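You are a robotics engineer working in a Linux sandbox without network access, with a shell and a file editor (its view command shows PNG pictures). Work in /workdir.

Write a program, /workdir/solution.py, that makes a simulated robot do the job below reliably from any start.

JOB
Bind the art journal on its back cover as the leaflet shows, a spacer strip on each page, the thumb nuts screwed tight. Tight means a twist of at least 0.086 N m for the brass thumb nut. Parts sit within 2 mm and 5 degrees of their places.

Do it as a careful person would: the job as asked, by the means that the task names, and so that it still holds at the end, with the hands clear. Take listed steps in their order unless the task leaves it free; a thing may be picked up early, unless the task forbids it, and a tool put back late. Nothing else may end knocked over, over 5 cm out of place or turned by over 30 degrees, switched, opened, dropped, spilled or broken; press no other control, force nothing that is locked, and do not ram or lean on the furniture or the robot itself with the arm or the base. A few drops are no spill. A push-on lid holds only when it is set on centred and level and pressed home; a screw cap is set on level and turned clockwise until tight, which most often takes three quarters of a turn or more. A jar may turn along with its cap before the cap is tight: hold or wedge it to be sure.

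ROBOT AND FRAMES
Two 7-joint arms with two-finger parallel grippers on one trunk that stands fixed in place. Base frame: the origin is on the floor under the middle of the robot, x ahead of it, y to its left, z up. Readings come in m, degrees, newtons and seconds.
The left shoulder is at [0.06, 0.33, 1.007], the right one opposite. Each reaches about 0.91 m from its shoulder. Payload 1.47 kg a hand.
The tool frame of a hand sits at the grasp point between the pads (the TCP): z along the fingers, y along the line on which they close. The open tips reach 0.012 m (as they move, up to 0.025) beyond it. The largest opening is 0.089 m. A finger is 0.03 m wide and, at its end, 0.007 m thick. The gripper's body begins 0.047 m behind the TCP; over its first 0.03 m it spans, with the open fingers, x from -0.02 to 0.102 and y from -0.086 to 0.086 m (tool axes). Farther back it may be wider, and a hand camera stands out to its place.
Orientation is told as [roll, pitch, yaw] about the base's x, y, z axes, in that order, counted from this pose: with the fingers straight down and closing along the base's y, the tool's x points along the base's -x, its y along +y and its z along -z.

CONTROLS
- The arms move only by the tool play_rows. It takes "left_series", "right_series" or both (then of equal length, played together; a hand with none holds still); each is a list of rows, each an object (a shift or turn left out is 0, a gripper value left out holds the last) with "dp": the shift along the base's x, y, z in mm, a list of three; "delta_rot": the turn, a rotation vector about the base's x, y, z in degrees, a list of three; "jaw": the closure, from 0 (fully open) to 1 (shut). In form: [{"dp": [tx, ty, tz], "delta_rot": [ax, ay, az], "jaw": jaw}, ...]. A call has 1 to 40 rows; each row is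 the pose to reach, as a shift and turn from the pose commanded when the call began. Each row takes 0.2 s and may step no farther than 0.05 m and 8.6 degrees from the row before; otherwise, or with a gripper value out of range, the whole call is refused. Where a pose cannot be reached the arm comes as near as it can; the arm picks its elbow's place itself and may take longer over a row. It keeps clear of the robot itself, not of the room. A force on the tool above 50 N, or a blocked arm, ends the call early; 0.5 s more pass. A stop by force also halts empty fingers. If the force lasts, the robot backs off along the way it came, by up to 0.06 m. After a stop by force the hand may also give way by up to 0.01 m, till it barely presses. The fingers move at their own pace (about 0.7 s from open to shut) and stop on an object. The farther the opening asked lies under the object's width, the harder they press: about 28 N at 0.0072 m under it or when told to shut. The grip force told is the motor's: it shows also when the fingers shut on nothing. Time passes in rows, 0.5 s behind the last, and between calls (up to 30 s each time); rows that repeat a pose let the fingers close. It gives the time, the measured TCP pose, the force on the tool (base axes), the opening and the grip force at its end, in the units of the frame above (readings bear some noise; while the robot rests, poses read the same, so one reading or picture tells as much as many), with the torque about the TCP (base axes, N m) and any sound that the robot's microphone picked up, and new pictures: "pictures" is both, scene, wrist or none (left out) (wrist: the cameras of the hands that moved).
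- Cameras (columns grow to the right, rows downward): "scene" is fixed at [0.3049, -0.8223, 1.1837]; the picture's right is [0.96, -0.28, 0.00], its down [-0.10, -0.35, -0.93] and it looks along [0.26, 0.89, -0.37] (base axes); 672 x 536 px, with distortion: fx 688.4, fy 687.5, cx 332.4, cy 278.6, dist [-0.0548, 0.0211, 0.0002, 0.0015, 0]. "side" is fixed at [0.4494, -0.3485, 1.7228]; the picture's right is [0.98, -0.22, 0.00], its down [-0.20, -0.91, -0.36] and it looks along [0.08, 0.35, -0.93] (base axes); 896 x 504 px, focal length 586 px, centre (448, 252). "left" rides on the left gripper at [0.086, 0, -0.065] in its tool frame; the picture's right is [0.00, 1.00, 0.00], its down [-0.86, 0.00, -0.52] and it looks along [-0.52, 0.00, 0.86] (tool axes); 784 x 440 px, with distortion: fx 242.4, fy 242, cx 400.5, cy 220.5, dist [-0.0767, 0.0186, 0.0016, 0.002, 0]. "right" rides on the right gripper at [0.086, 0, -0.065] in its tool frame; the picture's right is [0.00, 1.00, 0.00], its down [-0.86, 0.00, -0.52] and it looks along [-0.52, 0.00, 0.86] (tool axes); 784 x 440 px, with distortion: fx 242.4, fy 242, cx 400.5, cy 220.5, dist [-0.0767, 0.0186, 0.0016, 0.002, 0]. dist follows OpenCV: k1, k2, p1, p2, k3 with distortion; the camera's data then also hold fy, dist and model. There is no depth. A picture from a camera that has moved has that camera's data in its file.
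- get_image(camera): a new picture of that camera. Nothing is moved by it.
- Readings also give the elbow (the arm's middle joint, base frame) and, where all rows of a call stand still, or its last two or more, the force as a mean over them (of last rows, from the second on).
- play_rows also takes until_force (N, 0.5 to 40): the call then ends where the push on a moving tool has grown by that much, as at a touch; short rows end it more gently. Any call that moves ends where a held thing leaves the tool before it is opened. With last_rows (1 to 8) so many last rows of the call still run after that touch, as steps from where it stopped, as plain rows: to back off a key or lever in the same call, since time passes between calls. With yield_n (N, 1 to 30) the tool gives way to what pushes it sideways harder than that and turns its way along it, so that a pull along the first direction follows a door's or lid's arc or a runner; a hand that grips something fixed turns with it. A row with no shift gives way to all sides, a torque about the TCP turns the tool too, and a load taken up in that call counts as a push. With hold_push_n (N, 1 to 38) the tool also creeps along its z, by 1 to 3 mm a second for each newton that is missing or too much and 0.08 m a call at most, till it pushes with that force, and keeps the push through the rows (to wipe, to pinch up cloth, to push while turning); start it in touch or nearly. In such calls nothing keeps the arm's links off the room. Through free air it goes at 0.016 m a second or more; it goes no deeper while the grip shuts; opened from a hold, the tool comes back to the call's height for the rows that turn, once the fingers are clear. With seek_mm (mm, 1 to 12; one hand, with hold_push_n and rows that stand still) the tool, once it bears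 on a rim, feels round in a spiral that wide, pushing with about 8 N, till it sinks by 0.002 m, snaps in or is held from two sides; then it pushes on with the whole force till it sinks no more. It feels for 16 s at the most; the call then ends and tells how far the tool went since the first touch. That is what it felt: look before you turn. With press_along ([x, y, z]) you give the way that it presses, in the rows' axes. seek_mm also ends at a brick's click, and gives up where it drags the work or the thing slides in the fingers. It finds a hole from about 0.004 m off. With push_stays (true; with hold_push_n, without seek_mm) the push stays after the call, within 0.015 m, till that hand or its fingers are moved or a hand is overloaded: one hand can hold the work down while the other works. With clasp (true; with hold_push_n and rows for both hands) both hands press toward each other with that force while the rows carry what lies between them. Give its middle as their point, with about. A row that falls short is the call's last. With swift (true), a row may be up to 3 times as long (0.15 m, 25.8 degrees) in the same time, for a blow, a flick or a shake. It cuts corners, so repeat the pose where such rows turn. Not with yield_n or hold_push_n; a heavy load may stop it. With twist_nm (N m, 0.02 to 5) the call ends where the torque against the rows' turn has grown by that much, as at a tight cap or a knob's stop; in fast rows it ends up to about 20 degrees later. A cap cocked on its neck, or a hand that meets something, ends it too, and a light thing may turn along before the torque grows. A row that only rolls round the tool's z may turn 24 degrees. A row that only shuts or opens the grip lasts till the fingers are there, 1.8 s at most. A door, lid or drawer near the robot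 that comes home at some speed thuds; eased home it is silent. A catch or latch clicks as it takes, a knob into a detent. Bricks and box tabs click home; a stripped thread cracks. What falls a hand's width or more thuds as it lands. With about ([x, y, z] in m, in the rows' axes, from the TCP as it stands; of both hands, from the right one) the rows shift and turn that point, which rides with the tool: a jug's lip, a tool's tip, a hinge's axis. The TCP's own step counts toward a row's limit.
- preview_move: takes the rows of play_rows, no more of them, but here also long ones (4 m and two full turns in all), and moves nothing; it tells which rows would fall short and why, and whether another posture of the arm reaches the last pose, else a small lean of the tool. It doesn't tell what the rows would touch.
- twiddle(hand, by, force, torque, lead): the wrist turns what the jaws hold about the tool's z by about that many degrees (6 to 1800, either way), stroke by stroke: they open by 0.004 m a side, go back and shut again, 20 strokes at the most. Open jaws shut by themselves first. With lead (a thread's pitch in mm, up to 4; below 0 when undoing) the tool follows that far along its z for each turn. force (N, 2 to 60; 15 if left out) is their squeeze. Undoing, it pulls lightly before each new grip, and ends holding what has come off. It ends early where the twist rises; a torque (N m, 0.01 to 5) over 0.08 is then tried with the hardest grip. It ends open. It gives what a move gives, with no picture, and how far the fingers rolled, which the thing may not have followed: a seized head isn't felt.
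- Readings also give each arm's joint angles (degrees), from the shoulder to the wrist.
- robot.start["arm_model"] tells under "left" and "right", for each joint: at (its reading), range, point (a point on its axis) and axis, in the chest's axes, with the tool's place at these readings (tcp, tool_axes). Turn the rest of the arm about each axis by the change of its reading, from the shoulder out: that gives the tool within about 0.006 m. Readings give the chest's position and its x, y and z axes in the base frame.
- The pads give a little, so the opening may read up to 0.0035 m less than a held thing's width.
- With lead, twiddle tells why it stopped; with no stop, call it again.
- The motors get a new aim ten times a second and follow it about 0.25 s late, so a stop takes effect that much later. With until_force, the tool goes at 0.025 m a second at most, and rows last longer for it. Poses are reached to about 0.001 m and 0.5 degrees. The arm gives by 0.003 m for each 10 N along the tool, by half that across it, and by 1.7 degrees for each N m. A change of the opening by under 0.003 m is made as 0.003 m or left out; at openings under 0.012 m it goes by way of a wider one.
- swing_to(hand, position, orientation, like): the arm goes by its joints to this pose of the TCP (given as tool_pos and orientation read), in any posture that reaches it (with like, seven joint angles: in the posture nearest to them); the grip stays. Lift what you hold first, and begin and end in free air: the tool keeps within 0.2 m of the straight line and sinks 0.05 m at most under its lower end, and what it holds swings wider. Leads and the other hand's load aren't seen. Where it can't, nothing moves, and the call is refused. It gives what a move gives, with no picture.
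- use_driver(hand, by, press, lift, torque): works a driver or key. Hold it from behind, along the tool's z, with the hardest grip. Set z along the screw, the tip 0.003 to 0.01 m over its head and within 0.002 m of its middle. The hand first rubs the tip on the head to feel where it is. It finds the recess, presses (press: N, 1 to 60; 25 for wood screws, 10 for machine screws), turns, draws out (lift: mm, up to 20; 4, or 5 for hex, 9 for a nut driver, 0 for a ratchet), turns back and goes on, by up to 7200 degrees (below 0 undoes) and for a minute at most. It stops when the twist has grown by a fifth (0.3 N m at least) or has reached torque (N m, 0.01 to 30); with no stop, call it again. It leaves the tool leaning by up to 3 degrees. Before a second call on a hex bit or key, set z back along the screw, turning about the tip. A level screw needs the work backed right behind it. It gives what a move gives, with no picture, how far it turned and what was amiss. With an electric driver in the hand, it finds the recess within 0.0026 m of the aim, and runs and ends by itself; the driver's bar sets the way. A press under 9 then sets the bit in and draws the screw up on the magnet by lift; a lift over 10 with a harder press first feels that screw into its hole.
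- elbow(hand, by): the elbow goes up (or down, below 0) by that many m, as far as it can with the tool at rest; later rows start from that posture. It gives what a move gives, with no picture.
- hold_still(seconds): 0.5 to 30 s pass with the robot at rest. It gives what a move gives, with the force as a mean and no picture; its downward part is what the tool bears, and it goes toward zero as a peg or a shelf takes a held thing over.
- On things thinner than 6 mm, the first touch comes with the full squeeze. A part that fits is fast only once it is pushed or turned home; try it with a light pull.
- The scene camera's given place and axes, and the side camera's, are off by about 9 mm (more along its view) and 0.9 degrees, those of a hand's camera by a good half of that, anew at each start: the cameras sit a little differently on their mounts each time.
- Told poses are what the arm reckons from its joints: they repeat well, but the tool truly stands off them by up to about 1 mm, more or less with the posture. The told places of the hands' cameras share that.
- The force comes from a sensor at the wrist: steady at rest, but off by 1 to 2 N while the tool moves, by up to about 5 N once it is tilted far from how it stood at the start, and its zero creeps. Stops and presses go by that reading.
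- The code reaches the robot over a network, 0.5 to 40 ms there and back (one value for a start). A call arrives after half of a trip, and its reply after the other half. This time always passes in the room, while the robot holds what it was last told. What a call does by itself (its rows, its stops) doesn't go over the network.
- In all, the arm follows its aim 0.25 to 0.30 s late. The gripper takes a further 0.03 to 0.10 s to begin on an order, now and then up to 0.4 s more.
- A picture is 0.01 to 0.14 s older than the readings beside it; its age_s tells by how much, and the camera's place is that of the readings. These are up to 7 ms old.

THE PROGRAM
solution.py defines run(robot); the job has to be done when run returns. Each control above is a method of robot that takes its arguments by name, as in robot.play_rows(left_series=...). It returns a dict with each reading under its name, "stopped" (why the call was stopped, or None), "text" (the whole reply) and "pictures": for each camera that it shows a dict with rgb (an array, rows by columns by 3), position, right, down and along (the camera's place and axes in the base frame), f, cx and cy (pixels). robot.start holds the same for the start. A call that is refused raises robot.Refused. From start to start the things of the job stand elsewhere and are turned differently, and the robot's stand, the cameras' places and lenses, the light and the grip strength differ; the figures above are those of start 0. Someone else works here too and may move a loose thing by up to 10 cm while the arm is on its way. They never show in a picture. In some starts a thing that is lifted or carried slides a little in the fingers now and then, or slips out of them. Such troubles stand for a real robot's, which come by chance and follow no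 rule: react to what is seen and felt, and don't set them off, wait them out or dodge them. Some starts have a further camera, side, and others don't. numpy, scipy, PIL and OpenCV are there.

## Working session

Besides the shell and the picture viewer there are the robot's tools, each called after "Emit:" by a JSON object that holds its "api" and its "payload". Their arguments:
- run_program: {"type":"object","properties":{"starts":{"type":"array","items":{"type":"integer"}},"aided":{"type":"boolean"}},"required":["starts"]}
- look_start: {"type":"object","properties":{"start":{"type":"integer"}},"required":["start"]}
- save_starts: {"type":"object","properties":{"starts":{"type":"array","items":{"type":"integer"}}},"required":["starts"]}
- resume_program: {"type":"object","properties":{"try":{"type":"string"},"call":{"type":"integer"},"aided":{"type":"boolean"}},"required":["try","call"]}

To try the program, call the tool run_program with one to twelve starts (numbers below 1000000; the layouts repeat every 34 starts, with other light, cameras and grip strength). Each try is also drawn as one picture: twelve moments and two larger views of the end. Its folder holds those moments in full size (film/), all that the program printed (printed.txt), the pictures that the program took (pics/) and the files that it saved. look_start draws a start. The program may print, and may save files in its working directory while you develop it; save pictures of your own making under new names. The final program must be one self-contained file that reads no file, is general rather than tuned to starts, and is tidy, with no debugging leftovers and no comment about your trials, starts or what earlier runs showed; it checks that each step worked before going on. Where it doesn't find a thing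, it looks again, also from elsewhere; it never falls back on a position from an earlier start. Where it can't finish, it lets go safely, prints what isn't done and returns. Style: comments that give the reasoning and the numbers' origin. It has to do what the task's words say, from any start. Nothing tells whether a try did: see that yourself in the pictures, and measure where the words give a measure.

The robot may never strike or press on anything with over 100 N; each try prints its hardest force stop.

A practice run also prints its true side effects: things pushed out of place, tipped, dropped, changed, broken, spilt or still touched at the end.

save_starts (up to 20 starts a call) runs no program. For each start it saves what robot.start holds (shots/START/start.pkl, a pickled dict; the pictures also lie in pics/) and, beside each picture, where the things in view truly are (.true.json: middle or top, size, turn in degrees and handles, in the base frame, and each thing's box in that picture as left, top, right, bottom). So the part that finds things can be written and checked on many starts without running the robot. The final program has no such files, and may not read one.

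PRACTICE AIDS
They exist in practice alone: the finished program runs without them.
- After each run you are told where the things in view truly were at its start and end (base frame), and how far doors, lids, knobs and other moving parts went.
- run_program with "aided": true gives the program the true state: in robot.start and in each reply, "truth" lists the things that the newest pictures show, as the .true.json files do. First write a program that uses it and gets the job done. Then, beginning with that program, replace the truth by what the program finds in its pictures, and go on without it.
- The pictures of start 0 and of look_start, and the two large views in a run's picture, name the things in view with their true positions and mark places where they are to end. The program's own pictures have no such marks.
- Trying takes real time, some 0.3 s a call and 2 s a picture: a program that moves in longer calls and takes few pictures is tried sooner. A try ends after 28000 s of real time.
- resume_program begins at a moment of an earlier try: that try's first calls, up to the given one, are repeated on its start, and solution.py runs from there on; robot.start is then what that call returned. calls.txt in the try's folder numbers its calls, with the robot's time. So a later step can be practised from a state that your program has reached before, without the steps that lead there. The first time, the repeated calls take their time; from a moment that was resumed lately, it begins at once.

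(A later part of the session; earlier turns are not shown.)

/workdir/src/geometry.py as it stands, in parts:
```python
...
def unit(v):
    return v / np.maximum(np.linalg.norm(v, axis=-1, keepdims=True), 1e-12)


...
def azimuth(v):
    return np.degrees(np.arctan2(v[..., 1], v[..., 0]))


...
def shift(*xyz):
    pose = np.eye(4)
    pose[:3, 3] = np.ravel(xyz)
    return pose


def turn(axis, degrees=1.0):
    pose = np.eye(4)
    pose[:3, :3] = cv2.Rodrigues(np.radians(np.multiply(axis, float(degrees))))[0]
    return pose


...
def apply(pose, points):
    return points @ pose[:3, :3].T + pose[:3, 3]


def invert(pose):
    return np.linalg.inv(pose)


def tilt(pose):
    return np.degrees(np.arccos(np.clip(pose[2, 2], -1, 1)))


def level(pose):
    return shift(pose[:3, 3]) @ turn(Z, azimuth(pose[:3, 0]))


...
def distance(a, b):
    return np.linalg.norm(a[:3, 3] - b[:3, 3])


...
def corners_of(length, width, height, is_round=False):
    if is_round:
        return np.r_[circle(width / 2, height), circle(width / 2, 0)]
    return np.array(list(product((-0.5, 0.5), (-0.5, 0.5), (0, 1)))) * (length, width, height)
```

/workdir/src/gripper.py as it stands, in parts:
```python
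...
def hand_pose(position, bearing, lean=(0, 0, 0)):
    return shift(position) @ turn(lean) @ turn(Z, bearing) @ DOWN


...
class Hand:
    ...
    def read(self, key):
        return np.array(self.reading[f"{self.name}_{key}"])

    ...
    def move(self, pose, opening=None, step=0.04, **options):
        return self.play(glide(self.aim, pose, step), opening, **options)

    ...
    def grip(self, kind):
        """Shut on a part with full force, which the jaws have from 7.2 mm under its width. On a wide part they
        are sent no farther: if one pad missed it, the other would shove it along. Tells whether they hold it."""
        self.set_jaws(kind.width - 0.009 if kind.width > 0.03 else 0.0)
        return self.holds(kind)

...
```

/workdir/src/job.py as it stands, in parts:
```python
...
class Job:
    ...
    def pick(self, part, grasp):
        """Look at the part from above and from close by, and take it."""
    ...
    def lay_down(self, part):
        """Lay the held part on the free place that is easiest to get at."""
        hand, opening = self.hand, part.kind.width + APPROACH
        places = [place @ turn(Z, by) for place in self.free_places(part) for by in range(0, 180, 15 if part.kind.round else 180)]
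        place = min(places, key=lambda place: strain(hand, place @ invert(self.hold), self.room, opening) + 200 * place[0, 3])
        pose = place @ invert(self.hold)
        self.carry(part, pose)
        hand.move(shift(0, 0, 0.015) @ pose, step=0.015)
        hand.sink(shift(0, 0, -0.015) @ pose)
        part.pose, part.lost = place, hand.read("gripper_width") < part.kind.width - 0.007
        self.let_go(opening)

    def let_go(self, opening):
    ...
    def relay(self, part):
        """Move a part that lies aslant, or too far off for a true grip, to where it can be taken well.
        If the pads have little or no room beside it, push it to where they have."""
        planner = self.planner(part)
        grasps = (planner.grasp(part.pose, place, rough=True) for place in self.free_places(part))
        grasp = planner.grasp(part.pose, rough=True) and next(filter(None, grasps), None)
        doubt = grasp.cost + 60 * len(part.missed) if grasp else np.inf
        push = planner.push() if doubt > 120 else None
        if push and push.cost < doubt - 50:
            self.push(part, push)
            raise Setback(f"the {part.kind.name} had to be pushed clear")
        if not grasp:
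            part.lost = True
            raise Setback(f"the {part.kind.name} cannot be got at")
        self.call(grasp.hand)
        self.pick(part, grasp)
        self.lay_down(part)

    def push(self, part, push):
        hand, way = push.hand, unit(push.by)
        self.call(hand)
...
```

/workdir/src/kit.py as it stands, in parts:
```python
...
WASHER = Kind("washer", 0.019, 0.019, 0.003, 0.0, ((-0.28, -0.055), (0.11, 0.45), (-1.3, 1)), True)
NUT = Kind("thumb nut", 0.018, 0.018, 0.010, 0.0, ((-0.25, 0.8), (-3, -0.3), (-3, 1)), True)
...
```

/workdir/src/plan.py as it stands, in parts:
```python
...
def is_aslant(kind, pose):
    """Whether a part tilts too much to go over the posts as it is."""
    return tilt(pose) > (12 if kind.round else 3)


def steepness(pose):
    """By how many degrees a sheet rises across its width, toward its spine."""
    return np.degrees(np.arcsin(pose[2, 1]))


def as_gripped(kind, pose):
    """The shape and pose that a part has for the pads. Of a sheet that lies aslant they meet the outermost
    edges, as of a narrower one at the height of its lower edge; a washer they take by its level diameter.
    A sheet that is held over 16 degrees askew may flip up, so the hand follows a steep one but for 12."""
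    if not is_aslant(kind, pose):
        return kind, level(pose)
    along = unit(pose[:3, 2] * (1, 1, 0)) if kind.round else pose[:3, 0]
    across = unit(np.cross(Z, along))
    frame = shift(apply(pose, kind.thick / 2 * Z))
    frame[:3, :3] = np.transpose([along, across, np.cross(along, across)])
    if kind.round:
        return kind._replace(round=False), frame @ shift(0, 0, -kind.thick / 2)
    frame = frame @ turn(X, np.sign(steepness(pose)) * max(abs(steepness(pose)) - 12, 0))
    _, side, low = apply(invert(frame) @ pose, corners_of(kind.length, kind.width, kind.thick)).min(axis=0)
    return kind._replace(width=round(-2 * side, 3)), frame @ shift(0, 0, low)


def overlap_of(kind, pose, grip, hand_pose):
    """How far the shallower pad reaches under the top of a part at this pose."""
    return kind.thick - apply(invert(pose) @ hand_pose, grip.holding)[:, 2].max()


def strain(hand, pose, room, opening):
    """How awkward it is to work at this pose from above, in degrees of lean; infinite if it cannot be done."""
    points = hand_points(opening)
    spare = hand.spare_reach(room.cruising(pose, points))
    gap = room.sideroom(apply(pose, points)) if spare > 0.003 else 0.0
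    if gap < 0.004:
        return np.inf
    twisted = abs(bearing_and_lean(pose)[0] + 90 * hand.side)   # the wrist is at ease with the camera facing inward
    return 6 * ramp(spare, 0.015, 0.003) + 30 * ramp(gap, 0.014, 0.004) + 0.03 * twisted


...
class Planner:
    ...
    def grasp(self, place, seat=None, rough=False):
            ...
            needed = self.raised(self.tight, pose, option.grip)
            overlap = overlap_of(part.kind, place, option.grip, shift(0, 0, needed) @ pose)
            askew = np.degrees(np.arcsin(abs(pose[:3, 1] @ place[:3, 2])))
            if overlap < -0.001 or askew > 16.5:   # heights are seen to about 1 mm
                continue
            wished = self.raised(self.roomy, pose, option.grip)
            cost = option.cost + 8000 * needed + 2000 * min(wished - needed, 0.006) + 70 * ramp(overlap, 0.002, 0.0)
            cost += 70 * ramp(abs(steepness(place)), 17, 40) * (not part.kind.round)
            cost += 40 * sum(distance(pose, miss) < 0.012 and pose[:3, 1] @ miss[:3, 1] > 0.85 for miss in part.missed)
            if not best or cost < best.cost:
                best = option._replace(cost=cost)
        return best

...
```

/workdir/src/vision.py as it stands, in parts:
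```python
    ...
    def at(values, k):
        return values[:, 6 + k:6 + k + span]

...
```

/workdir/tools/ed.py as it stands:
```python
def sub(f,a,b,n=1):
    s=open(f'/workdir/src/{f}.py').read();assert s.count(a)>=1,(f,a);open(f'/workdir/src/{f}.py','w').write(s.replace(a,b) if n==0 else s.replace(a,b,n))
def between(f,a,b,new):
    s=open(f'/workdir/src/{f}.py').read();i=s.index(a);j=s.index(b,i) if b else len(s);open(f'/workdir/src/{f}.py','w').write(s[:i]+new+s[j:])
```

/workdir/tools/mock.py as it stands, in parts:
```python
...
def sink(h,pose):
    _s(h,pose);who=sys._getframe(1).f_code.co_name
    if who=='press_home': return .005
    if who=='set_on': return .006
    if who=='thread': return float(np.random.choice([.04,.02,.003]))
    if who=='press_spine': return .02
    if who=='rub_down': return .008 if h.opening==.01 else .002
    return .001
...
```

```bash
cd /workdir; cat src/vision.py
```

```text
def plan_view(views, tints, plane, half, cell):
    """Lay the views over one another on a plane. For each tint: +1 where it shows, -1 where not, 0 unseen."""
    xs, ys = (np.arange(-int(h / cell), int(h / cell) + 1) * cell for h in half)
    points = apply(plane, np.dstack([*np.meshgrid(xs, ys), np.zeros((len(ys), len(xs)))]))
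    total, weights = np.zeros((len(tints), len(ys), len(xs)), np.float32), 1e-9
    for view in views:
        pixels, sight = view.project(points), view.origin - points
        shown = np.array([view.sample(view.likeness(tint), pixels) for tint in tints])
        # A view counts by the pixels that it spends on a cell.
        weight = ~np.isnan(shown[0]) * view.focal[0] ** 2 * abs(sight @ plane[:3, 2]) / np.linalg.norm(sight, axis=2) ** 3
        total += (2 * np.nan_to_num(shown) - 1) * weight
        weights = weights + weight
    return (total / weights).astype(np.float32), points


def stencil(kind, degrees, cell):
    """Weights that sum to +1/2 over a part's outline and to -1/2 over a band around it."""
    band = max(0.004, 2 * cell)
    gap = kind.thick / 4   # seen at a slant, a thick part covers more than its footprint
    steps = int((np.hypot(kind.length, kind.width) / 2 + 2 * band) / cell)
    x, y = np.meshgrid(*[np.arange(-steps, steps + 1) * cell] * 2)
    if kind.round:
        outside = np.hypot(x, y) - kind.width / 2
    else:
        c, s = np.cos(np.radians(degrees)), np.sin(np.radians(degrees))
        outside = np.maximum(abs(c * x + s * y) - kind.length / 2, abs(c * y - s * x) - kind.width / 2)
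    inner, near, far = (ramp(outside, limit + cell / 2, limit - cell / 2) for limit in (0, gap, gap + band))
    around = far - near
    return (inner / inner.sum() - around / around.sum()).astype(np.float32) / 2


def search(views, kind, centre, half, swing=90, cell=0.001, count=1):
    """The best places for a part in the plane of pose `centre`, within `half` (m, along its x and y)
    and `swing` degrees of it, as (score, pose), the best first. An empty board scores 0, a perfect match 1."""
    to_top = shift(0, 0, kind.thick * (0.5 if kind is NUT else 1.0))
    margin = np.hypot(kind.length, kind.width) / 2 + 0.005
    (shown,), points = plan_view(views, [kind.tint], centre @ to_top, np.add(half, margin), cell)
    angles = [0.0] if kind.round else np.arange(-swing, swing + 1, 3.0)
    best, angle = np.full(shown.shape, -1.0), np.zeros(shown.shape)
    for degrees in angles:
        score = cv2.filter2D(shown, -1, stencil(kind, degrees, cell), borderType=cv2.BORDER_CONSTANT)
        angle[score > best] = degrees
        best = np.maximum(best, score)
    local = apply(invert(centre), points)
    best[(abs(local[..., :2]) > np.add(half, cell)).any(axis=2)] = -1.0
    found = []
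    for _ in range(count):
        spot = np.unravel_index(np.argmax(best), best.shape)
        pose = centre @ shift(*local[spot][:2], 0) @ turn(Z, angle[spot])
        found.append((best[spot], pose))
        apart = abs(apply(invert(pose), points)[..., :2])
        best[(apart < 0.9 * np.array([kind.length, kind.width])).all(axis=2)] = -1.0
    return found


def edges_of(kind, pose, view):
    """Points on the edges that a part shows to this view (in the part's frame), the edges' outward
    normals in the picture, and on which of the part's four sides each point lies."""
    corners = corners_of(kind.length, kind.width, kind.thick, kind.round)
    if kind is WASHER:
        corners = np.vstack([circle(kind.width / 2 - inset, z) for inset, z in
                             ((CHAMFER, 0), (0, CHAMFER), (0, kind.thick - CHAMFER), (CHAMFER, kind.thick))])
    local = (apply(pose, corners) - view.origin) @ view.axes
    hull = corners[cv2.convexHull((1000 * local[:, :2] / local[:, 2:]).astype(np.float32), returnPoints=False)[:, 0]]
    loops = [hull, circle(HOLE / 2, kind.thick, 24)] if kind is WASHER else [hull]
    segments = [ends for loop in loops for ends in zip(loop, np.roll(loop, -1, axis=0))]
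    points, ahead = [], []
    for a, b in segments:
        length = np.linalg.norm(b - a)
        steps = max(30 if length > 0.014 else 1, round(length / 0.0015))   # a strip's short ends must count too
        points += [a + (b - a) * (i + 0.5) / steps for i in range(steps)]
        ahead += [(b - a) / length * 1e-4] * steps
    points = np.array(points)
    along = unit(view.project(apply(pose, points + ahead)) - view.project(apply(pose, points)))
    sides = np.round(azimuth(points / (kind.length, kind.width, 1)) / 90) % 4
    return points, np.c_[along[:, 1], -along[:, 0]], sides


def sharpness(inner, outer):
    """The step in colour across an edge, as a share of the brightness there."""
    return np.linalg.norm(outer - inner, axis=-1) / ((inner + outer).mean(axis=-1) / 2 + 30)


def best_on_edges(views, kind, poses, handicaps):
    """Of these neighbouring poses, the one whose edges lie on the sharpest steps of colour, side by side."""
    scores = []
    for view in views:
        points, normals, sides = edges_of(kind, poses[np.argmin(handicaps)], view)
        pixels = view.project(placed(poses, points))
        sharp = np.nan_to_num(sharpness(*(view.sample(view.colour, pixels + k * normals) for k in (-0.7, 0.7))), nan=0.02)
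        scores += [(sharp / (sharp + 0.12))[:, sides == side].mean(axis=1) for side in np.unique(sides)]
    return poses[np.argmax(np.mean(scores, axis=0) - handicaps)]


def edge_offsets(view, kind, pixels, normals, window):
    """How far out along each normal the part's edge lies (pixels), and how clear it is (0 to 1; NaN unseen).

    The edge is the steepest change of colour, preferring one where the part's own hue ends.
    """
    steps = np.arange(-window - 3, window + 3.01, 0.5)
    line = pixels[:, None] + normals[:, None] * steps[:, None]
    colour, alike = view.sample(view.colour, line), view.sample(view.likeness(kind.tint), line)
    seen = ~np.isnan(alike[:, abs(steps) <= 1.5]).any(axis=1)
    span = len(steps) - 12

    def at(values, k):
        return values[:, 6 + k:6 + k + span]

    slope = np.nan_to_num(np.linalg.norm(at(colour, 1) - at(colour, -1), axis=2))
    slope /= np.nan_to_num(colour).mean(axis=(1, 2))[:, None] + 30
    ends = np.clip(sum(np.nan_to_num(at(alike, -k) - at(alike, k)) for k in (3, 4, 5, 6)) / 4, 0, 1)
    peak = (slope >= np.roll(slope, 1, axis=1)) & (slope > np.roll(slope, -1, axis=1))
    peak[:, [0, -1]] = False
    score = peak * slope / (slope + 0.08) * (0.25 + ends) * np.exp(-0.5 * (steps[6:-6] / (1.2 * window)) ** 2)
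    rows, best = np.arange(len(pixels)), score.argmax(axis=1).clip(1, span - 2)
    before, top, after = (slope[rows, best + k] for k in (-1, 0, 1))
    offset = steps[6 + best] + 0.25 * np.clip((after - before) / np.maximum(2 * top - before - after, 1e-6), -1, 1)
    clear = peak[rows, best] * ramp(top, 0.02, 0.06) * (0.6 + 0.4 * ramp(ends[rows, best], 0.1, 0.5))
    return offset, np.where(seen, clear, np.nan)


Fit = namedtuple("Fit", "pose support seen doubt bias")


def fit_outline(views, kind, pose, slack, windows=(7, 5, 3, 2, 1.5)):
    """Lay a part's outline on its edges in the views. `slack` is how far the pose may be off:
    along its own x, y, z (m) and about them (degrees). A seventh unknown takes up the fraction of a
    pixel by which blur moves all edges outward or inward."""
    def moved(x):
        return pose @ shift(x[:3]) @ turn(x[3:6])

    slack = np.r_[slack, 0.15]
    x, nudges = np.zeros(7), np.diag([1e-4] * 3 + [0.1] * 3 + [0])[:6]
    for window in windows:
        slopes, offsets, clear, sides = [], [], [], []
        for view in views:
            points, normals, side = edges_of(kind, moved(x), view)
            pixels = view.project(apply(moved(x), points))
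            offset, weight = edge_offsets(view, kind, pixels + x[6] * normals, normals, window)
            slopes.append(np.transpose([((view.project(apply(moved(x + n), points)) - pixels) * normals).sum(1) / n.max()
                                        for n in nudges] + [np.ones(len(points))]))
            offsets.append(offset)
            clear.append(weight)
            sides.append(side)
        slopes, offsets, clear, sides = map(np.concatenate, (slopes, offsets, clear, sides))
        step = np.zeros(7)
        for width in np.linspace(1.0, 0.4, 6) * window:
            # Neighbouring points share their errors, so each counts as good to 1.5 pixels only.
            weight = np.nan_to_num(clear) / (1 + ((offsets - slopes @ step) / width) ** 2) ** 2 / 1.5 ** 2
            normal = slopes.T @ (slopes * weight[:, None]) + np.diag(slack ** -2.0)
            step = np.linalg.solve(normal, slopes.T @ (weight * offsets) - x / slack ** 2)
        x = x + step
    agree = clear * (abs(offsets - slopes @ step) < 0.8)
    seen = [agree[(sides == side) & ~np.isnan(agree)] for side in range(4)]
    support = np.array([a.mean() if len(a) >= 5 else np.nan for a in seen])
    return Fit(moved(x), support, np.mean(~np.isnan(agree)), np.sqrt(np.diag(np.linalg.inv(normal)))[:6], x[6])


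def spine_side(views, kind, pose):
    """The pose or its half turn, whichever has the holes (on the back cover: the posts) where they show."""
    def evidence(pose):
        if kind is BACK:
            shafts = np.array([(x, kind.spine, z) for x in POSTS for z in np.linspace(0.008, POST_TOP, 15)])
            return mean_seen([view.share(NUT.tint, apply(pose, shafts)) for view in views])
        return mean_seen([np.median(sharpness(*(view.sample(view.colour, view.project(apply(pose, ring))[None]) for ring in rings)))
                          for view in views for x in POSTS
                          for rings in [[circle(r * HOLE, kind.thick, 16) + (x, kind.spine, 0) for r in (0.25, 0.75)]]])

    other = pose @ turn(Z, 180)
    return other if kind.spine and evidence(other) > evidence(pose) + 0.2 else pose


def is_sure(fit):
    """Three sides of a part at least show an edge where the fitted outline runs."""
    return np.sum(fit.support > 0.45) >= min(3, np.isfinite(fit.support).sum()) >= 2


def see_held(view, grip, pose):
    """Where a part is between the pads. They fix it crosswise, but it may slide and tip between them."""
    kind, pivot = grip.kind, shift(grip.offset, 0, 0)
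    grid = np.array(list(product(np.arange(-0.012, 0.0121, 0.0005), [0] if kind.round else np.arange(-8, 8.1),
                                 np.arange(-0.006, 0.0061, 0.001))))
    poses = np.array([pose @ pivot @ shift(x, 0, z) @ turn(Y, tip) @ invert(pivot) for x, tip, z in grid])
    # One view can hardly tell along from down for a small part; of the two, down is the likelier slide.
    pose = best_on_edges([view], kind, poses, 0.04 * np.linalg.norm(grid / (0.004, 8, 0.008), axis=1))
    return fit_outline([view], kind, pose, (0.0007, 0.0005, 0.001, 1, 1, 1), (2.5, 2, 1.5))


def see_stacked(views, kind, pose, slack):
    """Where a sheet lies on the book, if within 3 mm sideways and `slack` in height of the pose."""
    aside = np.arange(-0.003, 0.0031, 0.0005)
    grid = np.array(list(product(aside, aside, np.linspace(-slack, slack, 5), (-1, 0, 1))))
    poses = np.array([pose @ shift(x, y, z) @ turn(Z, yaw) for x, y, z, yaw in grid])
    pose = best_on_edges(views, kind, poses, 0.02 * np.linalg.norm(grid / (0.003, 0.003, slack, 2), axis=1))
    return fit_outline(views, kind, pose, (0.001, 0.001, slack / 2, 0.7, 0.3, 1), (2.5, 2, 1.5))


def shows(views, kind, fit):
    """Whether the part is there: its edges where they were fitted, and its tint within them."""
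    inside = apply(fit.pose, outline(kind, -0.003))
    return is_sure(fit) and mean_seen([view.share(kind.tint, inside) for view in views]) > 0.3


def see_near(views, kind, pose):
    """The part, if it lies about where this pose says; else None."""
    place = search(views, kind, pose, (max(kind.length / 4, 0.008), 0.008), swing=9)[0][1]
    fits = [fit_outline(views, kind, guess, (0.003, 0.003, 0.002, 0.7, 0.7, 2)) for guess in (pose, place)]
    fits = [fit for fit in fits if shows(views, kind, fit)]
    return max(fits, key=lambda fit: mean_seen(fit.support)).pose if fits else None


def outline(kind, grown, count=48):
    """Points round a part at half its height, on an outline grown by so much."""
    if kind.round:
        return circle(kind.width / 2 + grown, kind.thick / 2, count)
    square = circle(1, 0, count) / abs(circle(1, 0, count)).max(axis=1, keepdims=True)
    return square * (kind.length / 2 + grown, kind.width / 2 + grown, 0) + kind.thick / 2 * Z


def lean_to_fit(views, kind, pose):
    """From a level guess, shift and tilt a part until its tint shows within its outline and not round it.
    Each round draws poses round the best tenth of the last. Returns the score, as of search(), and the pose."""
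    grown = np.array([-0.005, -0.0025, -0.0007, 0.0018, 0.003, 0.005])
    points, weights = np.vstack([outline(kind, by) for by in grown]), np.repeat(-np.sign(grown), 48) / (48 * len(grown))
    random = np.random.default_rng(0)
    mean, spread = np.zeros(6), np.diag([0.007, 0.007, 0.007, 20, 15, 6]) ** 2
    for _ in range(14):
        drawn = random.multivariate_normal(mean, spread, 300)
        poses = np.array([pose @ shift(x[:3]) @ turn(x[3:] * (1, 1, not kind.round)) for x in drawn])
        shown = [2 * view.sample(view.likeness(kind.tint), view.project(placed(poses, points))) - 1 for view in views]
        scores = np.nan_to_num(shown).mean(axis=0) @ weights
        best = drawn[np.argsort(scores)[-30:]]
        mean, spread = best.mean(axis=0), 0.8 * np.cov(best.T) + 0.3 * spread
    return scores.max(), poses[scores.argmax()]


def dome_up(views, pose):
    """A nut's pose or its reverse, whichever has the bore where a dark spot shows and the dome where none does."""
    def evidence(pose):
        rings = [apply(pose, circle(radius, 0, 16)) for radius in (0.0015, 0.005)]
        dark = [1 - np.divide(*(mean_seen(view.sample(view.colour, view.project(ring)[None])) for ring in rings))
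                for view in views if unit(pose[:3, 3] - view.origin) @ pose[:3, 2] > 0.3]
        return np.nan_to_num(mean_seen(dark) - 0.2)

    return max(pose, pose @ shift(0, 0, NUT.thick) @ turn(X, 180), key=evidence)


def fit_nut(views, pose):
    """A nut near this level pose. It stands on an end unless it fits well, and clearly better, on its side."""
    standing = fit_outline(views, NUT, pose, (0.003, 0.003, 0.003, 0.1, 0.1, 2))
    middle = shift(0, 0, NUT.thick / 2)
    lying = max((fit_outline(views, NUT, pose @ middle @ turn(Z, yaw) @ turn(Y, 90) @ invert(middle), (0.003, 0.003, 0.003, 15, 15, 2))
                 for yaw in range(0, 180, 20)), key=lambda fit: np.nansum(fit.support))
    fit = lying if mean_seen(lying.support) > np.fmax(0.65, mean_seen(standing.support) + 0.12) else standing
    return fit._replace(pose=dome_up(views, fit.pose))


def fit_aslant(views, kind, pose):
    """A sheet or washer near this pose. Across a narrow one a tilt hardly shows,
    so that is taken to lie flat unless it then fits clearly worse."""
    fit = fit_outline(views, kind, pose, (0.003, 0.003, 0.003, 4, 4, 2), (5, 3, 2, 1.5))
    flat, tips = (level(fit.pose), 0.1) if kind.round else (unrolled(fit.pose), 4)
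    flat = fit_outline(views, kind, flat, (0.002, 0.002, 0.002, 0.1, tips, 2), (3, 2, 1.5))
    return flat if kind.width < 0.02 and mean_seen(flat.support) > mean_seen(fit.support) - 0.12 else fit


def see_astray(views, kind, around):
    """A part that was dropped or moved, within 12 cm of the level pose `around` at the height of the
    rests: it may lie on the table, on other parts or against the posts. None if it does not show."""
    hits = [hit for z in np.arange(-REST - BOARD, POST_TOP, BOARD)
            for hit in search(views, kind, around @ shift(0, 0, z), (0.12, 0.12), cell=0.002, count=2)]
    hits = [hit if kind is NUT else lean_to_fit(views, kind, hit[1]) for hit in sorted(hits, key=lambda hit: -hit[0])[:5]]
    for score, pose in sorted(hits, key=lambda hit: -hit[0]):
        fit = fit_nut(views, pose) if kind is NUT else fit_aslant(views, kind, pose)
        if score > 0.25 and is_sure(fit):
            return fit.pose
    return None
```

```bash
cd /workdir; cat src/survey.py src/room.py; cat tools/x6.py tools/x6a.py; cat tools/devtail.py
```

```text
# ---------------------------------------------------------------------------------------------
# Finding the things. `bench` is a level frame under the back cover's middle, x away from the robot.
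# ---------------------------------------------------------------------------------------------
def find_bench(views):
    """The bench, to a few cm, from far-off views; None if they do not show it.

    The four pages show in the same place in all views only on the plane in which they lie. The
    back cover is the plate on that plane that is navy all over; the front one bears a label.
    """
    def pages_at(height):   # looked for in all that the arms can reach in front of the robot
        shown, points = plan_view(views, [page.tint for page in PAGES], shift(0.65, 0, height), (0.40, 0.70), 0.006)
        scores = [cv2.blur(s, (11, 11)) for s in shown]
        return sum(s.max() for s in scores), [points.reshape(-1, 3)[s.argmax()] for s in scores]

    height = max(np.arange(0.60, 0.96, 0.02), key=lambda h: pages_at(h)[0])
    height = max(height + np.arange(-0.015, 0.016, 0.005), key=lambda h: pages_at(h)[0])
    pages, places = pages_at(height)
    middle = shift(np.mean(places, axis=0) - BLUE.thick * Z) @ turn(Z, -90)
    score, pose = search(views, BACK, middle, (0.30, 0.20), swing=45, cell=0.004)[0]
    return pose @ turn(Z, 90) if pages > 0 and score > 0.2 else None


def find_level(spots, bench):
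    """The height of the pages' undersides: most of the texture near the bench is the art on them."""
    heights = spots[(abs(apply(invert(bench), spots)) < (0.15, 0.35, 0.06)).all(axis=1), 2]
    alike = abs(heights - heights[:, None]) < 0.003
    return np.median(heights[alike[alike.sum(axis=1).argmax()]]) - BLUE.thick


def find_leaflet(spots, bench):
    """The middle of the leaflet's lower edge (x across it, y up it, z out of it), or None: most
    of the textured spots above and behind the board lie on its plane."""
    local = apply(invert(bench), spots)
    spots = spots[(local[:, 2] > 0.02) & (local[:, 0] > 0) & (np.linalg.norm(local, axis=1) < 0.5)]
    if len(spots) < 30:
        return None
    threes = spots[np.random.default_rng(0).integers(len(spots), size=(300, 3))]
    normals = np.cross(threes[:, 1] - threes[:, 0], threes[:, 2] - threes[:, 0])
    on = abs(spots @ normals.T - (threes[:, 0] * normals).sum(1)) < 0.003 * np.linalg.norm(normals, axis=1)
    spots = spots[on[:, on.sum(0).argmax()]]
    normal = np.linalg.svd(spots - spots.mean(0), full_matrices=False)[2][2]
    normal *= np.sign(normal[2])
    across = unit(np.cross(Z, normal))
    pose = shift(spots.mean(0))
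    pose[:3, :3] = np.transpose([across, np.cross(normal, across), normal])
    # Its margins are blank, so it is taken to stand as nearly behind the book as the print allows.
    printed, half = apply(invert(pose), spots)[:, 0], LEAFLET[0] / 2
    middle = np.clip((invert(pose) @ bench)[0, 3], np.percentile(printed, 99) - half, np.percentile(printed, 1) + half)
    return pose @ shift(middle, (bench[2, 3] - REST - pose[2, 3]) / pose[2, 1], 0)


def covers(kind, pose, point, margin=0.0):
    return (abs(apply(invert(pose), point)[:2]) < (kind.length / 2 + margin, kind.width / 2 + margin)).all()


def find_parts(views, kind, bench, others, drops):
    """All parts of a kind that lie flat, these `drops` under the height of the rests, as (score, pose),
    the best first. `others` are parts known to be there, whose art must not be mistaken for one."""
    least = {STRIP: 0.5, WASHER: 0.6, NUT: 0.5}.get(kind, 0.3)   # between a part's score and the best of the clutter
    found = [hit for drop in drops
             for hit in search(views, kind, bench @ shift(0, 0, -drop) @ turn(Z, -90), (0.42, 0.25), cell=0.002, count=12)]
    parts = []
    for score, pose in sorted(found, key=lambda hit: -hit[0]):
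        taken = [(part.kind, part.pose) for part in others] + [(kind, known) for _, known in parts]
        if score < least or any(covers(*known, pose[:3, 3], 0.004) for known in taken):
            continue
        top = apply(pose, circle(0.005, kind.thick))
        if kind is not NUT or mean_seen([view.share(GOLD, top) for view in views]) > 0.3:
            parts.append((score, pose))
    return parts


class Part:
    def __init__(self, kind, pose):
        self.kind, self.pose = kind, pose
        self.home = pose   # where it lay at first, on its rests
        self.lost = False  # if so, the pose is only where it was last known to be
        self.missed = []   # poses in which a hand failed to get hold of it
        self.aimed_at = []   # places toward which it was pushed
# ---------------------------------------------------------------------------------------------
# What the hands must keep clear of.
# ---------------------------------------------------------------------------------------------
def body_of(kind):
    """The corners of the space that a part takes up, in its own frame."""
    return corners_of(kind.length, kind.width, kind.thick + (ART if kind is NUT else 0), kind.round)


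def fixtures_of(part):
    """The bodies that stay where a part lay: the rests under it, or the back cover's brackets and posts."""
    if part.kind is BACK:
        posts = [corners_of(HOLE, HOLE, POST_TOP, True) + (x, BACK.spine, 0) for x in POSTS]
        brackets = [corners_of(*size, BACK.thick) + np.multiply(place, (*corner, 0)) for corner in product((-1, 1), repeat=2)
                    for size, place in (((0.018, 0.004), (0.059, 0.032, 0)), ((0.004, 0.018), (0.066, 0.025, 0)))]
        return [apply(part.pose, body) for body in posts + brackets]
    if part.kind is NUT:
        return []
    if part.kind is WASHER:   # a pedestal with a pin through the hole
        return [apply(part.home, corners_of(0.012, 0.012, WASHER.thick, True))]
    apart, length, width = (0.054, 0.010, 0.011) if part.kind is STRIP else (0.0305, 0.008, 0.030)
    return [apply(part.home, corners_of(length, width, 0) + (x, 0, 0)) for x in (-apart, apart)]


class Room:
    """A map of heights round the bench, the leaflet that leans behind it, and the wall behind that."""
    HALF, CELL = np.array([0.40, 0.60]), 0.001

    def __init__(self, views, bench, leaflet):
        self.bench, self.leaflet = bench, leaflet
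        self.level = bench[2, 3]
        # The leaflet's top comes no nearer to the wall than this, so the wall is taken to begin there.
        self.wall = (invert(bench) @ leaflet @ shift(0, LEAFLET[1], 0))[0, 3] + 0.04
        (pale,), _ = plan_view(views, [PALE], bench @ shift(0, 0, -REST), self.HALF, 2 * self.CELL)
        pale = cv2.morphologyEx(cv2.resize(pale, None, fx=2, fy=2), cv2.MORPH_OPEN, np.ones((9, 9), np.uint8))
        self.ground = np.where(pale < 0, self.level - REST - BOARD, self.level - REST).astype(np.float32)
        for outline in cv2.findContours((pale > 0).astype(np.uint8), cv2.RETR_EXTERNAL, cv2.CHAIN_APPROX_SIMPLE)[0]:
            board = cv2.boxPoints(cv2.minAreaRect(outline))   # a board goes on under the parts that hide it
            cv2.fillConvexPoly(self.ground, board.round().astype(np.int32), self.level - REST)

    def cells(self, points):
        cells = np.round((apply(invert(self.bench), points)[:, :2] + self.HALF) / self.CELL)
        return np.clip(cells, 0, 2 * self.HALF / self.CELL).astype(np.int32)

    def heights(self, parts, without, margin):
        """The map with the parts and fixtures on it, all grown sideways by a margin."""
        bodies = [apply(part.pose, body_of(part.kind)) for part in parts if part is not without]
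        heights = self.ground.copy()
        for body in sorted(bodies + [b for part in parts for b in fixtures_of(part)], key=lambda b: b[:, 2].max()):
            cv2.fillConvexPoly(heights, cv2.convexHull(self.cells(body)), float(body[:, 2].max()))
        return cv2.dilate(heights, cv2.getStructuringElement(cv2.MORPH_ELLIPSE, [2 * round(margin / self.CELL) + 1] * 2))

    def above(self, heights, points):
        """How high each point is above the map."""
        return points[:, 2] - heights[tuple(self.cells(points).T[::-1])]

    def sideroom(self, points):
        """How far the points stay from the wall and from the leaflet, which has its stand behind it."""
        across, up, out = apply(invert(self.leaflet), points).T
        leaflet = np.max([abs(across) - LEAFLET[0] / 2, up - LEAFLET[1], out], axis=0)
        return min(leaflet.min(), self.wall - apply(invert(self.bench), points)[:, 0].max())

    def cruising(self, pose, points, load=None):
        """The pose, raised until these points of the tool pass over the posts with nuts on them. A round part
        could turn over or roll off if it fell from there, so away from the book it is carried just above the rests."""
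        points = apply(pose, points)
        if not (load and load.round):
            return shift(0, 0, max(0.0, self.level + POST_TOP + 0.017 - points[:, 2].min())) @ pose
        apart = (abs(apply(invert(self.bench), points)[:, :2]) - (BACK.width / 2, BACK.length / 2)).max(axis=1)
        floor = self.level + 0.012 + (POST_TOP + 0.005) * ramp(apart, 0.055, 0.015)
        return shift(0, 0, (floor - points[:, 2]).max()) @ pose

    def way(self, hand, goal, points, load):
        """Poses at cruising height from over the hand to over the goal, drawn back from the leaflet if need be.
        A page is carried along the free lane in front of the posts: if it falls there, it lies flat and unharmed."""
        def ahead(pose):
            return (invert(self.bench) @ pose)[0, 3]

        def room(pose):
            return min(0.015, 0.015 + hand.spare_reach(pose), self.sideroom(apply(pose, points)))

        start, end = ends = self.cruising(hand.aim, points, load), self.cruising(goal, points, load)
        lane = [shift(self.bench[:3, 0] * (-0.016 - ahead(pose))) @ pose for pose in ends]
        back = [shift(self.bench[:3, 0] * min(0.0, -0.05 - ahead(pose))) @ pose for pose in ends]
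        in_lane = load is not None and load.width > 0.03 and distance(*ends) > 0.03
        ways = [[self.cruising(pose, points, load) for a, b in zip([start] + stops, stops + [end])
                 for pose in glide(a, b, 0.02 if load else 0.04)]
                for stops in [lane] * int(in_lane) + [[], back[1:], back[:1], back]]
        return max(ways, key=lambda poses: round(min(map(room, poses)), 3))
# repeated injected drops at chosen or random places of the natural way; _PLAN is set by a file given after this one
_rs = np.random.default_rng(int(_tm.time() * 1e6) % 1000003)
_carry = Job.carry
def _natural(job, part, goal):
    b = invert(job.room.bench); a, e = apply(b, part.home[:3, 3])[:2], apply(b, (goal @ job.hold)[:3, 3])[:2]
    pts = np.array([a, (-.016, a[1]), (-.016, e[1]), e] if part.kind.width > .03 else [a, e])
    L = np.r_[0, np.cumsum(np.linalg.norm(np.diff(pts, axis=0), axis=1))]; t = np.clip(_rs.uniform(-.03, L[-1] + .02), 0, L[-1])
    return 1000 * np.array([np.interp(t, L, pts[:, k]) for k in (0, 1)]) + _rs.normal(0, 1.5, 2)
def _xcarry(job, part, goal):
    if _sys._getframe(1).f_code.co_name == 'offer' and getattr(part, 'todo', None):
        at = part.todo.pop(0); part.tries = 0; h = job.hand
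        at = _natural(job, part, goal) if at is None else np.array(at)
        held = goal @ job.hold; g = shift(apply(job.room.bench, np.r_[at / 1000, 0]) * (1, 1, 0) - held[:3, 3] * (1, 1, 0)) @ goal
        if h.spare_reach(job.room.cruising(g, hand_points(h.opening))) > .002:
            _carry(job, part, g); _log('DROP', part.kind.name, '%.0f %.0f' % tuple(at)); o = h.opening
            h.play([h.aim] * 2, part.kind.width + 0.008); h.play([h.aim] * 2, o)
            raise Setback('dropped')
    _carry(job, part, goal)
Job.carry = _xcarry
class _GiveUp(Exception): pass
def _limit(job):
    place = job.place
    def limited(part, post):
        if not hasattr(part, 'todo'): part.todo, part.tries = list(_todo(job, part)), 0
        part.tries += 1
        if part.tries > 8: raise _GiveUp
        place(part, post)
    job.place = limited
def _add(job, kind, post):
    part = min((p for p in job.loose if p.kind is kind), key=lambda p: np.linalg.norm(p.pose[:3, 3] - (job.hand or job.hands[0]).shoulder))
    while True:
        try:
            job.place(part, post); job.loose.remove(part); job.stack.append(part); _log('DONE', kind.name, len(job.stack) - 1); return
        except (Setback, job.robot.Refused) as e:
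            if not isinstance(e, Setback): _log('!! SETBACK refused', e)
            job.empty_hand(part)
def _run(robot):
    job = _JOB[0] = Job(robot); job.survey(); _limit(job); tighten = job.tighten
    try:
        for done, kind in _steps(job):
            job.tighten = tighten if done == 12 else lambda nut: None
            _add(job, kind, POSTS[done % 2] if kind.round else 0.0)
    except _GiveUp: _log('GAVE UP', kind.name)
    job.park()
_sa = see_astray
_JOB = [None]
def see_astray(views, kind, around):
    if kind is WASHER:
        for v in views: v.hide([apply(p.pose, corners_of(.12, .055, .006)) for p in _JOB[0].loose if p.kind in PAGES])
    return _sa(views, kind, around)
_CAP = 1000
def _mode(job): return {(648, 75): 0, (698, 25): 1, (748, 25): 2, (698, -125): 3}.get(tuple(int(round((v - o) / 50) * 50 + o) for v, o in zip(job.room.bench[:2, 3] * 1000, (48, 25))), 4)
def _steps(job):
    _log('MODE', _mode(job))
    return list(enumerate(STEPS)) if _mode(job) < 4 else [(9, WASHER), (11, NUT), (10, WASHER), (12, NUT)]
def _todo(job, part):
    m = _mode(job)
    if part.kind is BLUE: return [[(-16, 10), (-82, 236), (-16, 130)], [(-84, 236), (-30, 236), (-5, 0)], [(-16, 20), (-80, 236)], [(-6, 0), (-16, 110), (-55, 236)]][m]
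    if part.kind is STRIP: return [[(-46, 0), (0, 20)], [(-46, 43), (-30, 20)], [(-46, 10)], [(-44, -20), (8, 0)]][m]
    if part.kind is YELLOW: return [(-16, -30), (-16, -125)]
    return [None] * 4
_fp = Job.free_places
Job.free_places = lambda job, part: _fp(job, part) if _mode(job) < 4 else [job.room.bench @ shift(-.02, y, -REST) @ turn(Z, h) for y in (-.12, .12) for h in (0, 180)]


# ===== DEV TAIL (not in the final program) =====
import pickle as _pk, time as _tm, traceback as _tb, sys as _sys
_LOG = open('log.txt', 'w', buffering=1) if not globals().get('_REPLAY') else _sys.stdout
_CAP = 3000
class _TimeUp(Exception): pass
_REC = []; _TRUTH = [None]; _NPIC = [0]
def _f(v, k=1000, d=1): return '(' + ' '.join('%.*f' % (d, x * k) for x in np.ravel(v)) + ')'
def _log(*a): _LOG.write(' '.join(map(str, a)) + '\n')
def _pz(p): return _f(p[:3, 3]) + ' yaw %.1f tip %s' % (azimuth(p[:3, 0]), _f(np.degrees(np.arcsin(p[2, :2])), 1))
def _tr(kind, pose):
    key = {'washer': 'cream washer', 'thumb nut': 'brass thumb nut'}.get(kind.name, kind.name)
    T = [t for t in _TRUTH[0] or [] if t['name'] == key]
    if not T: return ''
    t = min(T, key=lambda t: np.linalg.norm(np.array(t['centre']) - pose[:3, 3]))
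    return ' TRUE %s z %s yaw %s tilt %s' % (_f(t['centre'][:2], d=0), _f(t['foot_top_z'], d=0), t['yaw'], t['tilt'])
class _Rec:
    def __init__(s, robot): s._r = robot; s.start = robot.start; s.Refused = robot.Refused; s.keep('start', {}, robot.start)
    def keep(s, name, kw, r):
        q = dict(r); q['pictures'] = {n: {k: v for k, v in p.items() if k != 'rgb'} for n, p in (r.get('pictures') or {}).items()}
        _REC.append((name, kw, q))
        if r.get('truth') is not None: _TRUTH[0] = r['truth']
    def __getattr__(s, name):
        def call(**kw):
            r = getattr(s._r, name)(**kw); s.keep(name, kw, r)
            if r.get('time', 0) > _CAP: raise _TimeUp()
            if name == 'get_image': _NPIC[0] += 1; _log('  #%d pic %d %s' % (len(_REC) - 1, _NPIC[0], kw['camera']))
            elif name != 'hold_still':
                h = kw.get('hand') or ('left' if 'left_series' in kw else 'right'); rows = kw.get(h + '_series', [])
                extra = [l for l in r['text'].split('\n') if not l.startswith(('left', 'right', 'time', 'chest', 'stopped'))]; extra = [e[-45:] for e in extra]
                _log('  #%d t%.0f %s n%d %s %s F%s Tz%.2f w%.1f %s %s' % (len(_REC) - 1, r['time'], h[0], len(rows), ' '.join('%s=%s' % (k[:5], v) for k, v in kw.items() if not k.endswith('series')), _f(r[h + '_tool_pos']), _f(r[h + '_wrist_force'], 1), r[h + '_wrist_torque'][2], r[h + '_gripper_width'] * 1000, ('STOP ' + r['stopped'].split(': ')[-1 if ': ' not in r['stopped'] else 1][:24]) if r['stopped'] else '', extra or ''))
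            return r
        return call
def _wrap(name, show, owner=None):
    old = getattr(owner, name) if owner else globals()[name]
    def new(*a, **k):
        r = old(*a, **k); show(r, *a, **k); return r
    setattr(owner, name, new) if owner else globals().__setitem__(name, new)
_wrap('fit_outline', lambda r, v, kind, *a, **k: _log('    fit', kind.name, len(v), _pz(r.pose), 'sup', _f(r.support, 1, 2), 'b%.2f' % r.bias, _tr(kind, r.pose)))
def _lg(r, pl, place, seat=None, rough=False):
    if _sys._getframe(2).f_code.co_name != 'push' and (seat is not None or r is None):
        _log('== %s %s' % (pl.part.kind.name, _pz(place)), r and '%s roll %.0f pitch %.0f off %.0f c%.0f facing %s' % (r.hand.name, r.grip.roll, np.degrees(np.arcsin(r.grip.pose[2, 1])), r.grip.offset * 1000, r.cost, r.facing), 'cpu %.0f wall %.0f' % (_tm.process_time(), _tm.time() - _T0))
_wrap('grasp', _lg, Planner)
_wrap('push', lambda r, pl: _log('    SLIDE', r and _f(r.by[:2], d=0), 'cpu %.0f' % _tm.process_time(), r and (r.hand.name, _pz(r.pose), r.on_ground, round(r.cost))), Planner)
_wrap('choose_stroke', lambda r, *a, **k: _log('    stroke', r[0].handicap, r[1:]))
_wrap('calibrate', lambda r, *a, **k: _log('    mount', r and (_f(r[0]), len(r[1]))))
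_wrap('find_bench', lambda r, *a, **k: _log('    bench', None if r is None else _pz(r)))
_wrap('offer', lambda r, job, part, grasp: _log('    held vs grip', _pz(grasp.grip.pose @ job.hold), 'seat', _pz(grasp.seat)), Job)
_wrap('see_book', lambda r, job: _log('    book', r, _pz(job.stack[0].pose), _tr(BACK, job.stack[0].pose)), Job)
_wrap('see_astray', lambda r, v, kind, *a: _log('    ASTRAY', kind.name, None if r is None else _pz(r) + _tr(kind, r)))
_wrap('lean_to_fit', lambda r, *a: _log('      lean %.2f' % r[0], _pz(r[1])))
_wrap('seek', lambda r, h, g: _log('    SEEK'), Hand)
_wrap('press_spine', lambda r, *a: _log('    PRESSED'), Job)
_wrap('add', lambda r, job, kind, post: _log('DONE', kind.name, len(job.stack) - 1), Job)
_wrap('lay_down', lambda r, job, part: _log('    LAID', _pz(part.pose), part.lost), Job)
_wrap('sink', lambda r, *a: _log('    left %.1f' % (r * 1000)), Hand)
_oi = Setback.__init__
def _ni(s, *a): _oi(s, *a); _log('!! SETBACK', *a)
_print = print
def print(*a):
    if 'file' not in a and not str(a[0]).startswith('Setback'): _print(*a)
Setback.__init__ = _ni
_run = run; _T0 = _tm.time()
def run(robot):
    try: _run(_Rec(robot))
    except _TimeUp: _log('TIME UP'); print('time up')
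    except Exception: _log(_tb.format_exc()); print(_tb.format_exc()[-600:])
    finally:
        _log('END cpu %.0f wall %.0f' % (_tm.process_time(), _tm.time() - _T0))
        if not globals().get('_REPLAY'): _pk.dump(_REC, open('rec.pkl', 'wb'))
```

```bash
cd /workdir; cat > /tmp/e1.py <<'EOF'
exec(open('/workdir/tools/ed.py').read())
between('plan', 'def as_gripped(kind, pose):', 'def strain(', '''def as_gripped(kind, pose):
    """The shape and pose that a part has for the pads. Of a sheet that lies aslant they meet the outermost
    edges, as of a narrower one at the height of its lower edge; a round part they take by its level diameter.
    A sheet that is held over 16 degrees askew may flip up, so the hand follows a steep one but for 12."""
    if not is_aslant(kind, pose):
        return kind, level(pose)
    frame = shift(apply(pose, kind.thick / 2 * Z))
    if kind.round:
        shape = kind._replace(thick=WASHER.thick, round=tilt(pose) > 168)   # upside down, all diameters are level
        return shape, frame @ turn(Z, azimuth(pose[:3, 2])) @ shift(0, 0, -shape.thick / 2)
    across = unit(np.cross(Z, pose[:3, 0]))
    frame[:3, :3] = np.transpose([pose[:3, 0], across, np.cross(pose[:3, 0], across)])
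    frame = frame @ turn(X, np.sign(steepness(pose)) * max(abs(steepness(pose)) - 12, 0))
    _, side, low = apply(invert(frame) @ pose, corners_of(kind.length, kind.width, kind.thick)).min(axis=0)
    return kind._replace(width=round(-2 * side, 3)), frame @ shift(0, 0, low)


def overlap_of(kind, pose, grip, hand_pose):
    """How far the shallower pad reaches under the top of a part at this pose."""
    if kind.round:
        kind, pose = as_gripped(kind, pose)
    return kind.thick - apply(invert(pose) @ hand_pose, grip.holding)[:, 2].max()


def righting(hand_pose, pose):
    """The roll, in degrees from this pose of the hand, that brings a part in it nearest to upright.
    Beyond -24 degrees the camera would meet the bench, beyond 52 the back of the hand."""
    rolls = np.arange(-24, 53, 2) - np.degrees(np.arcsin(hand_pose[2, 0]))
    return min(rolls, key=lambda by: tilt(hand_pose @ turn(Y, by) @ invert(hand_pose) @ pose))


''')
sub('plan', '''            cost += 40 * sum(distance(pose, miss)''', '''            if part.kind is NUT:   # to fall over its rim, it needs a turn of 34 degrees from its side and of 63 from its dome
                cost += 5 * max(min(0.6 * tilt(place), 74) - abs(righting(pose, place)), 0)
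            cost += 40 * sum(distance(pose, miss)''')
sub('job', '''        self.pick(part, grasp)
        self.lay_down(part)
''', '''        self.pick(part, grasp)
        if part.kind is NUT:   # let go at a slant, it falls onto the face that is nearest to the ground
            self.hold = self.hold @ turn(Y, righting(self.hand.measured, part.pose))
        self.lay_down(part)
''')
sub('job', '''        hand.move(shift(0, 0, 0.015) @ pose, step=0.015)
        hand.sink(shift(0, 0, -0.015) @ pose)
        part.pose, part.lost = place, hand.read("gripper_width") < part.kind.width - 0.007
''', '''        hand.sink(shift(0, 0, -0.015) @ pose)
        part.pose = place
        part.lost = part.kind is NUT or hand.read("gripper_width") < part.kind.width - 0.007
''')
sub('job', '"""Lay the held part on the free place that is easiest to get at."""', '"""Lay the held part on the free place that is easiest to get at. How a nut then lies has to be seen."""')
EOF
python3 /tmp/e1.py; cat tools/ed.py; cat tools/mock.py | head -120
```

```text
def sub(f,a,b,n=1):
    s=open(f'/workdir/src/{f}.py').read();assert s.count(a)>=1,(f,a);open(f'/workdir/src/{f}.py','w').write(s.replace(a,b) if n==0 else s.replace(a,b,n))
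def between(f,a,b,new):
    s=open(f'/workdir/src/{f}.py').read();i=s.index(a);j=s.index(b,i) if b else len(s);open(f'/workdir/src/{f}.py','w').write(s[:i]+new+s[j:])
exec(open('/workdir/tools/lib.py').read());_REPLAY=True
exec(open('/workdir/tools/devtail.py').read())
info,P=load(0);M=mounts();_,V=views(0)
class Mock:
    class Refused(Exception): pass
    def __init__(s):
        s.start=pickle.load(open('/workdir/shots/0/start.pkl','rb'));s.r={k:v for k,v in s.start.items() if k!='pictures'};s.T={n:toolpose(s.r,n) for n in('left','right')};s.w=0
    def play_rows(s,**kw):
        n='left' if 'left_series' in kw else 'right';T0=s.T[n];prev=T0
        assert 1<=len(kw[n+'_series'])<=40
        if any(f.name=='_xcarry' for f in __import__('traceback').extract_stack()[-4:]): s.w=0
        for row in kw[n+'_series']:
            T=turn(row['delta_rot'])@T0;T[:3,3]=T0[:3,3]+np.array(row['dp'])/1000
            assert distance(T,prev)<.05 and np.linalg.norm(turn_between(prev,T))<8.6,(distance(T,prev),turn_between(prev,T))
            prev=T
            if 'jaw' in row: s.r[n+'_gripper_width']=max((1-row['jaw'])*.089,s.w if row['jaw']==1 or 0.03<(1-row['jaw'])*.089<s.w else 0)
        s.T[n]=T;s.r[n+'_tool_pos']=T[:3,3];s.r[n+'_orientation']=Rot.from_matrix((T@TOLD_ZERO)[:3,:3]).as_euler('xyz',degrees=True);s.r['text']='';s.r['time']+=.5+.2*len(kw[n+'_series'])
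        s.r['stopped']='twist' if 'twist_nm' in kw and np.random.rand()<.7 else None
        return dict(s.r)
    def swing_to(s,hand,position,orientation,like):
        s.r[hand+'_tool_pos']=position;s.r[hand+'_orientation']=orientation;s.T[hand]=toolpose(s.r,hand);s.r['stopped']=None;s.r['text']='';return dict(s.r)
    def hold_still(s,**kw): return dict(s.r)
    def get_image(s,camera): return {'pictures':{camera:s.start['pictures'][camera]}}
m=Mock()
Job.look_round_real=Job.look_round
def lr(self,hand,*a):
    Job.look_round_real(self,hand,*a);return [mkview(p,None) for p in P if p['cam']==hand.name]
Job.look_round=lr
def loc(self,part,views): m.w=as_gripped(part.kind,part.pose)[0].width
Job.locate=loc;Job.see_book=lambda s:np.random.rand()<.7
Job.find_book=lambda s:None
see_held=lambda v,g,p:Fit(p,0,0,0,0)
def astray(v,kind,around):
    return around@shift(0,0,.02)@turn(Z,np.random.rand()*360)@turn(X,0 if kind is NUT else 20)
see_astray=astray;spine_side=lambda v,k,p:p
_s=Hand.sink
def sink(h,pose):
    _s(h,pose);who=sys._getframe(1).f_code.co_name
    if who=='press_home': return .005
    if who=='set_on': return .006
    if who=='thread': return float(np.random.choice([.04,.02,.003]))
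    if who=='press_spine': return .02
    if who=='rub_down': return .008 if h.opening==.01 else .002
    return .001
Hand.sink=sink
for a in sys.argv[1:]: exec(open(a).read())
np.random.seed(1)
run(m)
```

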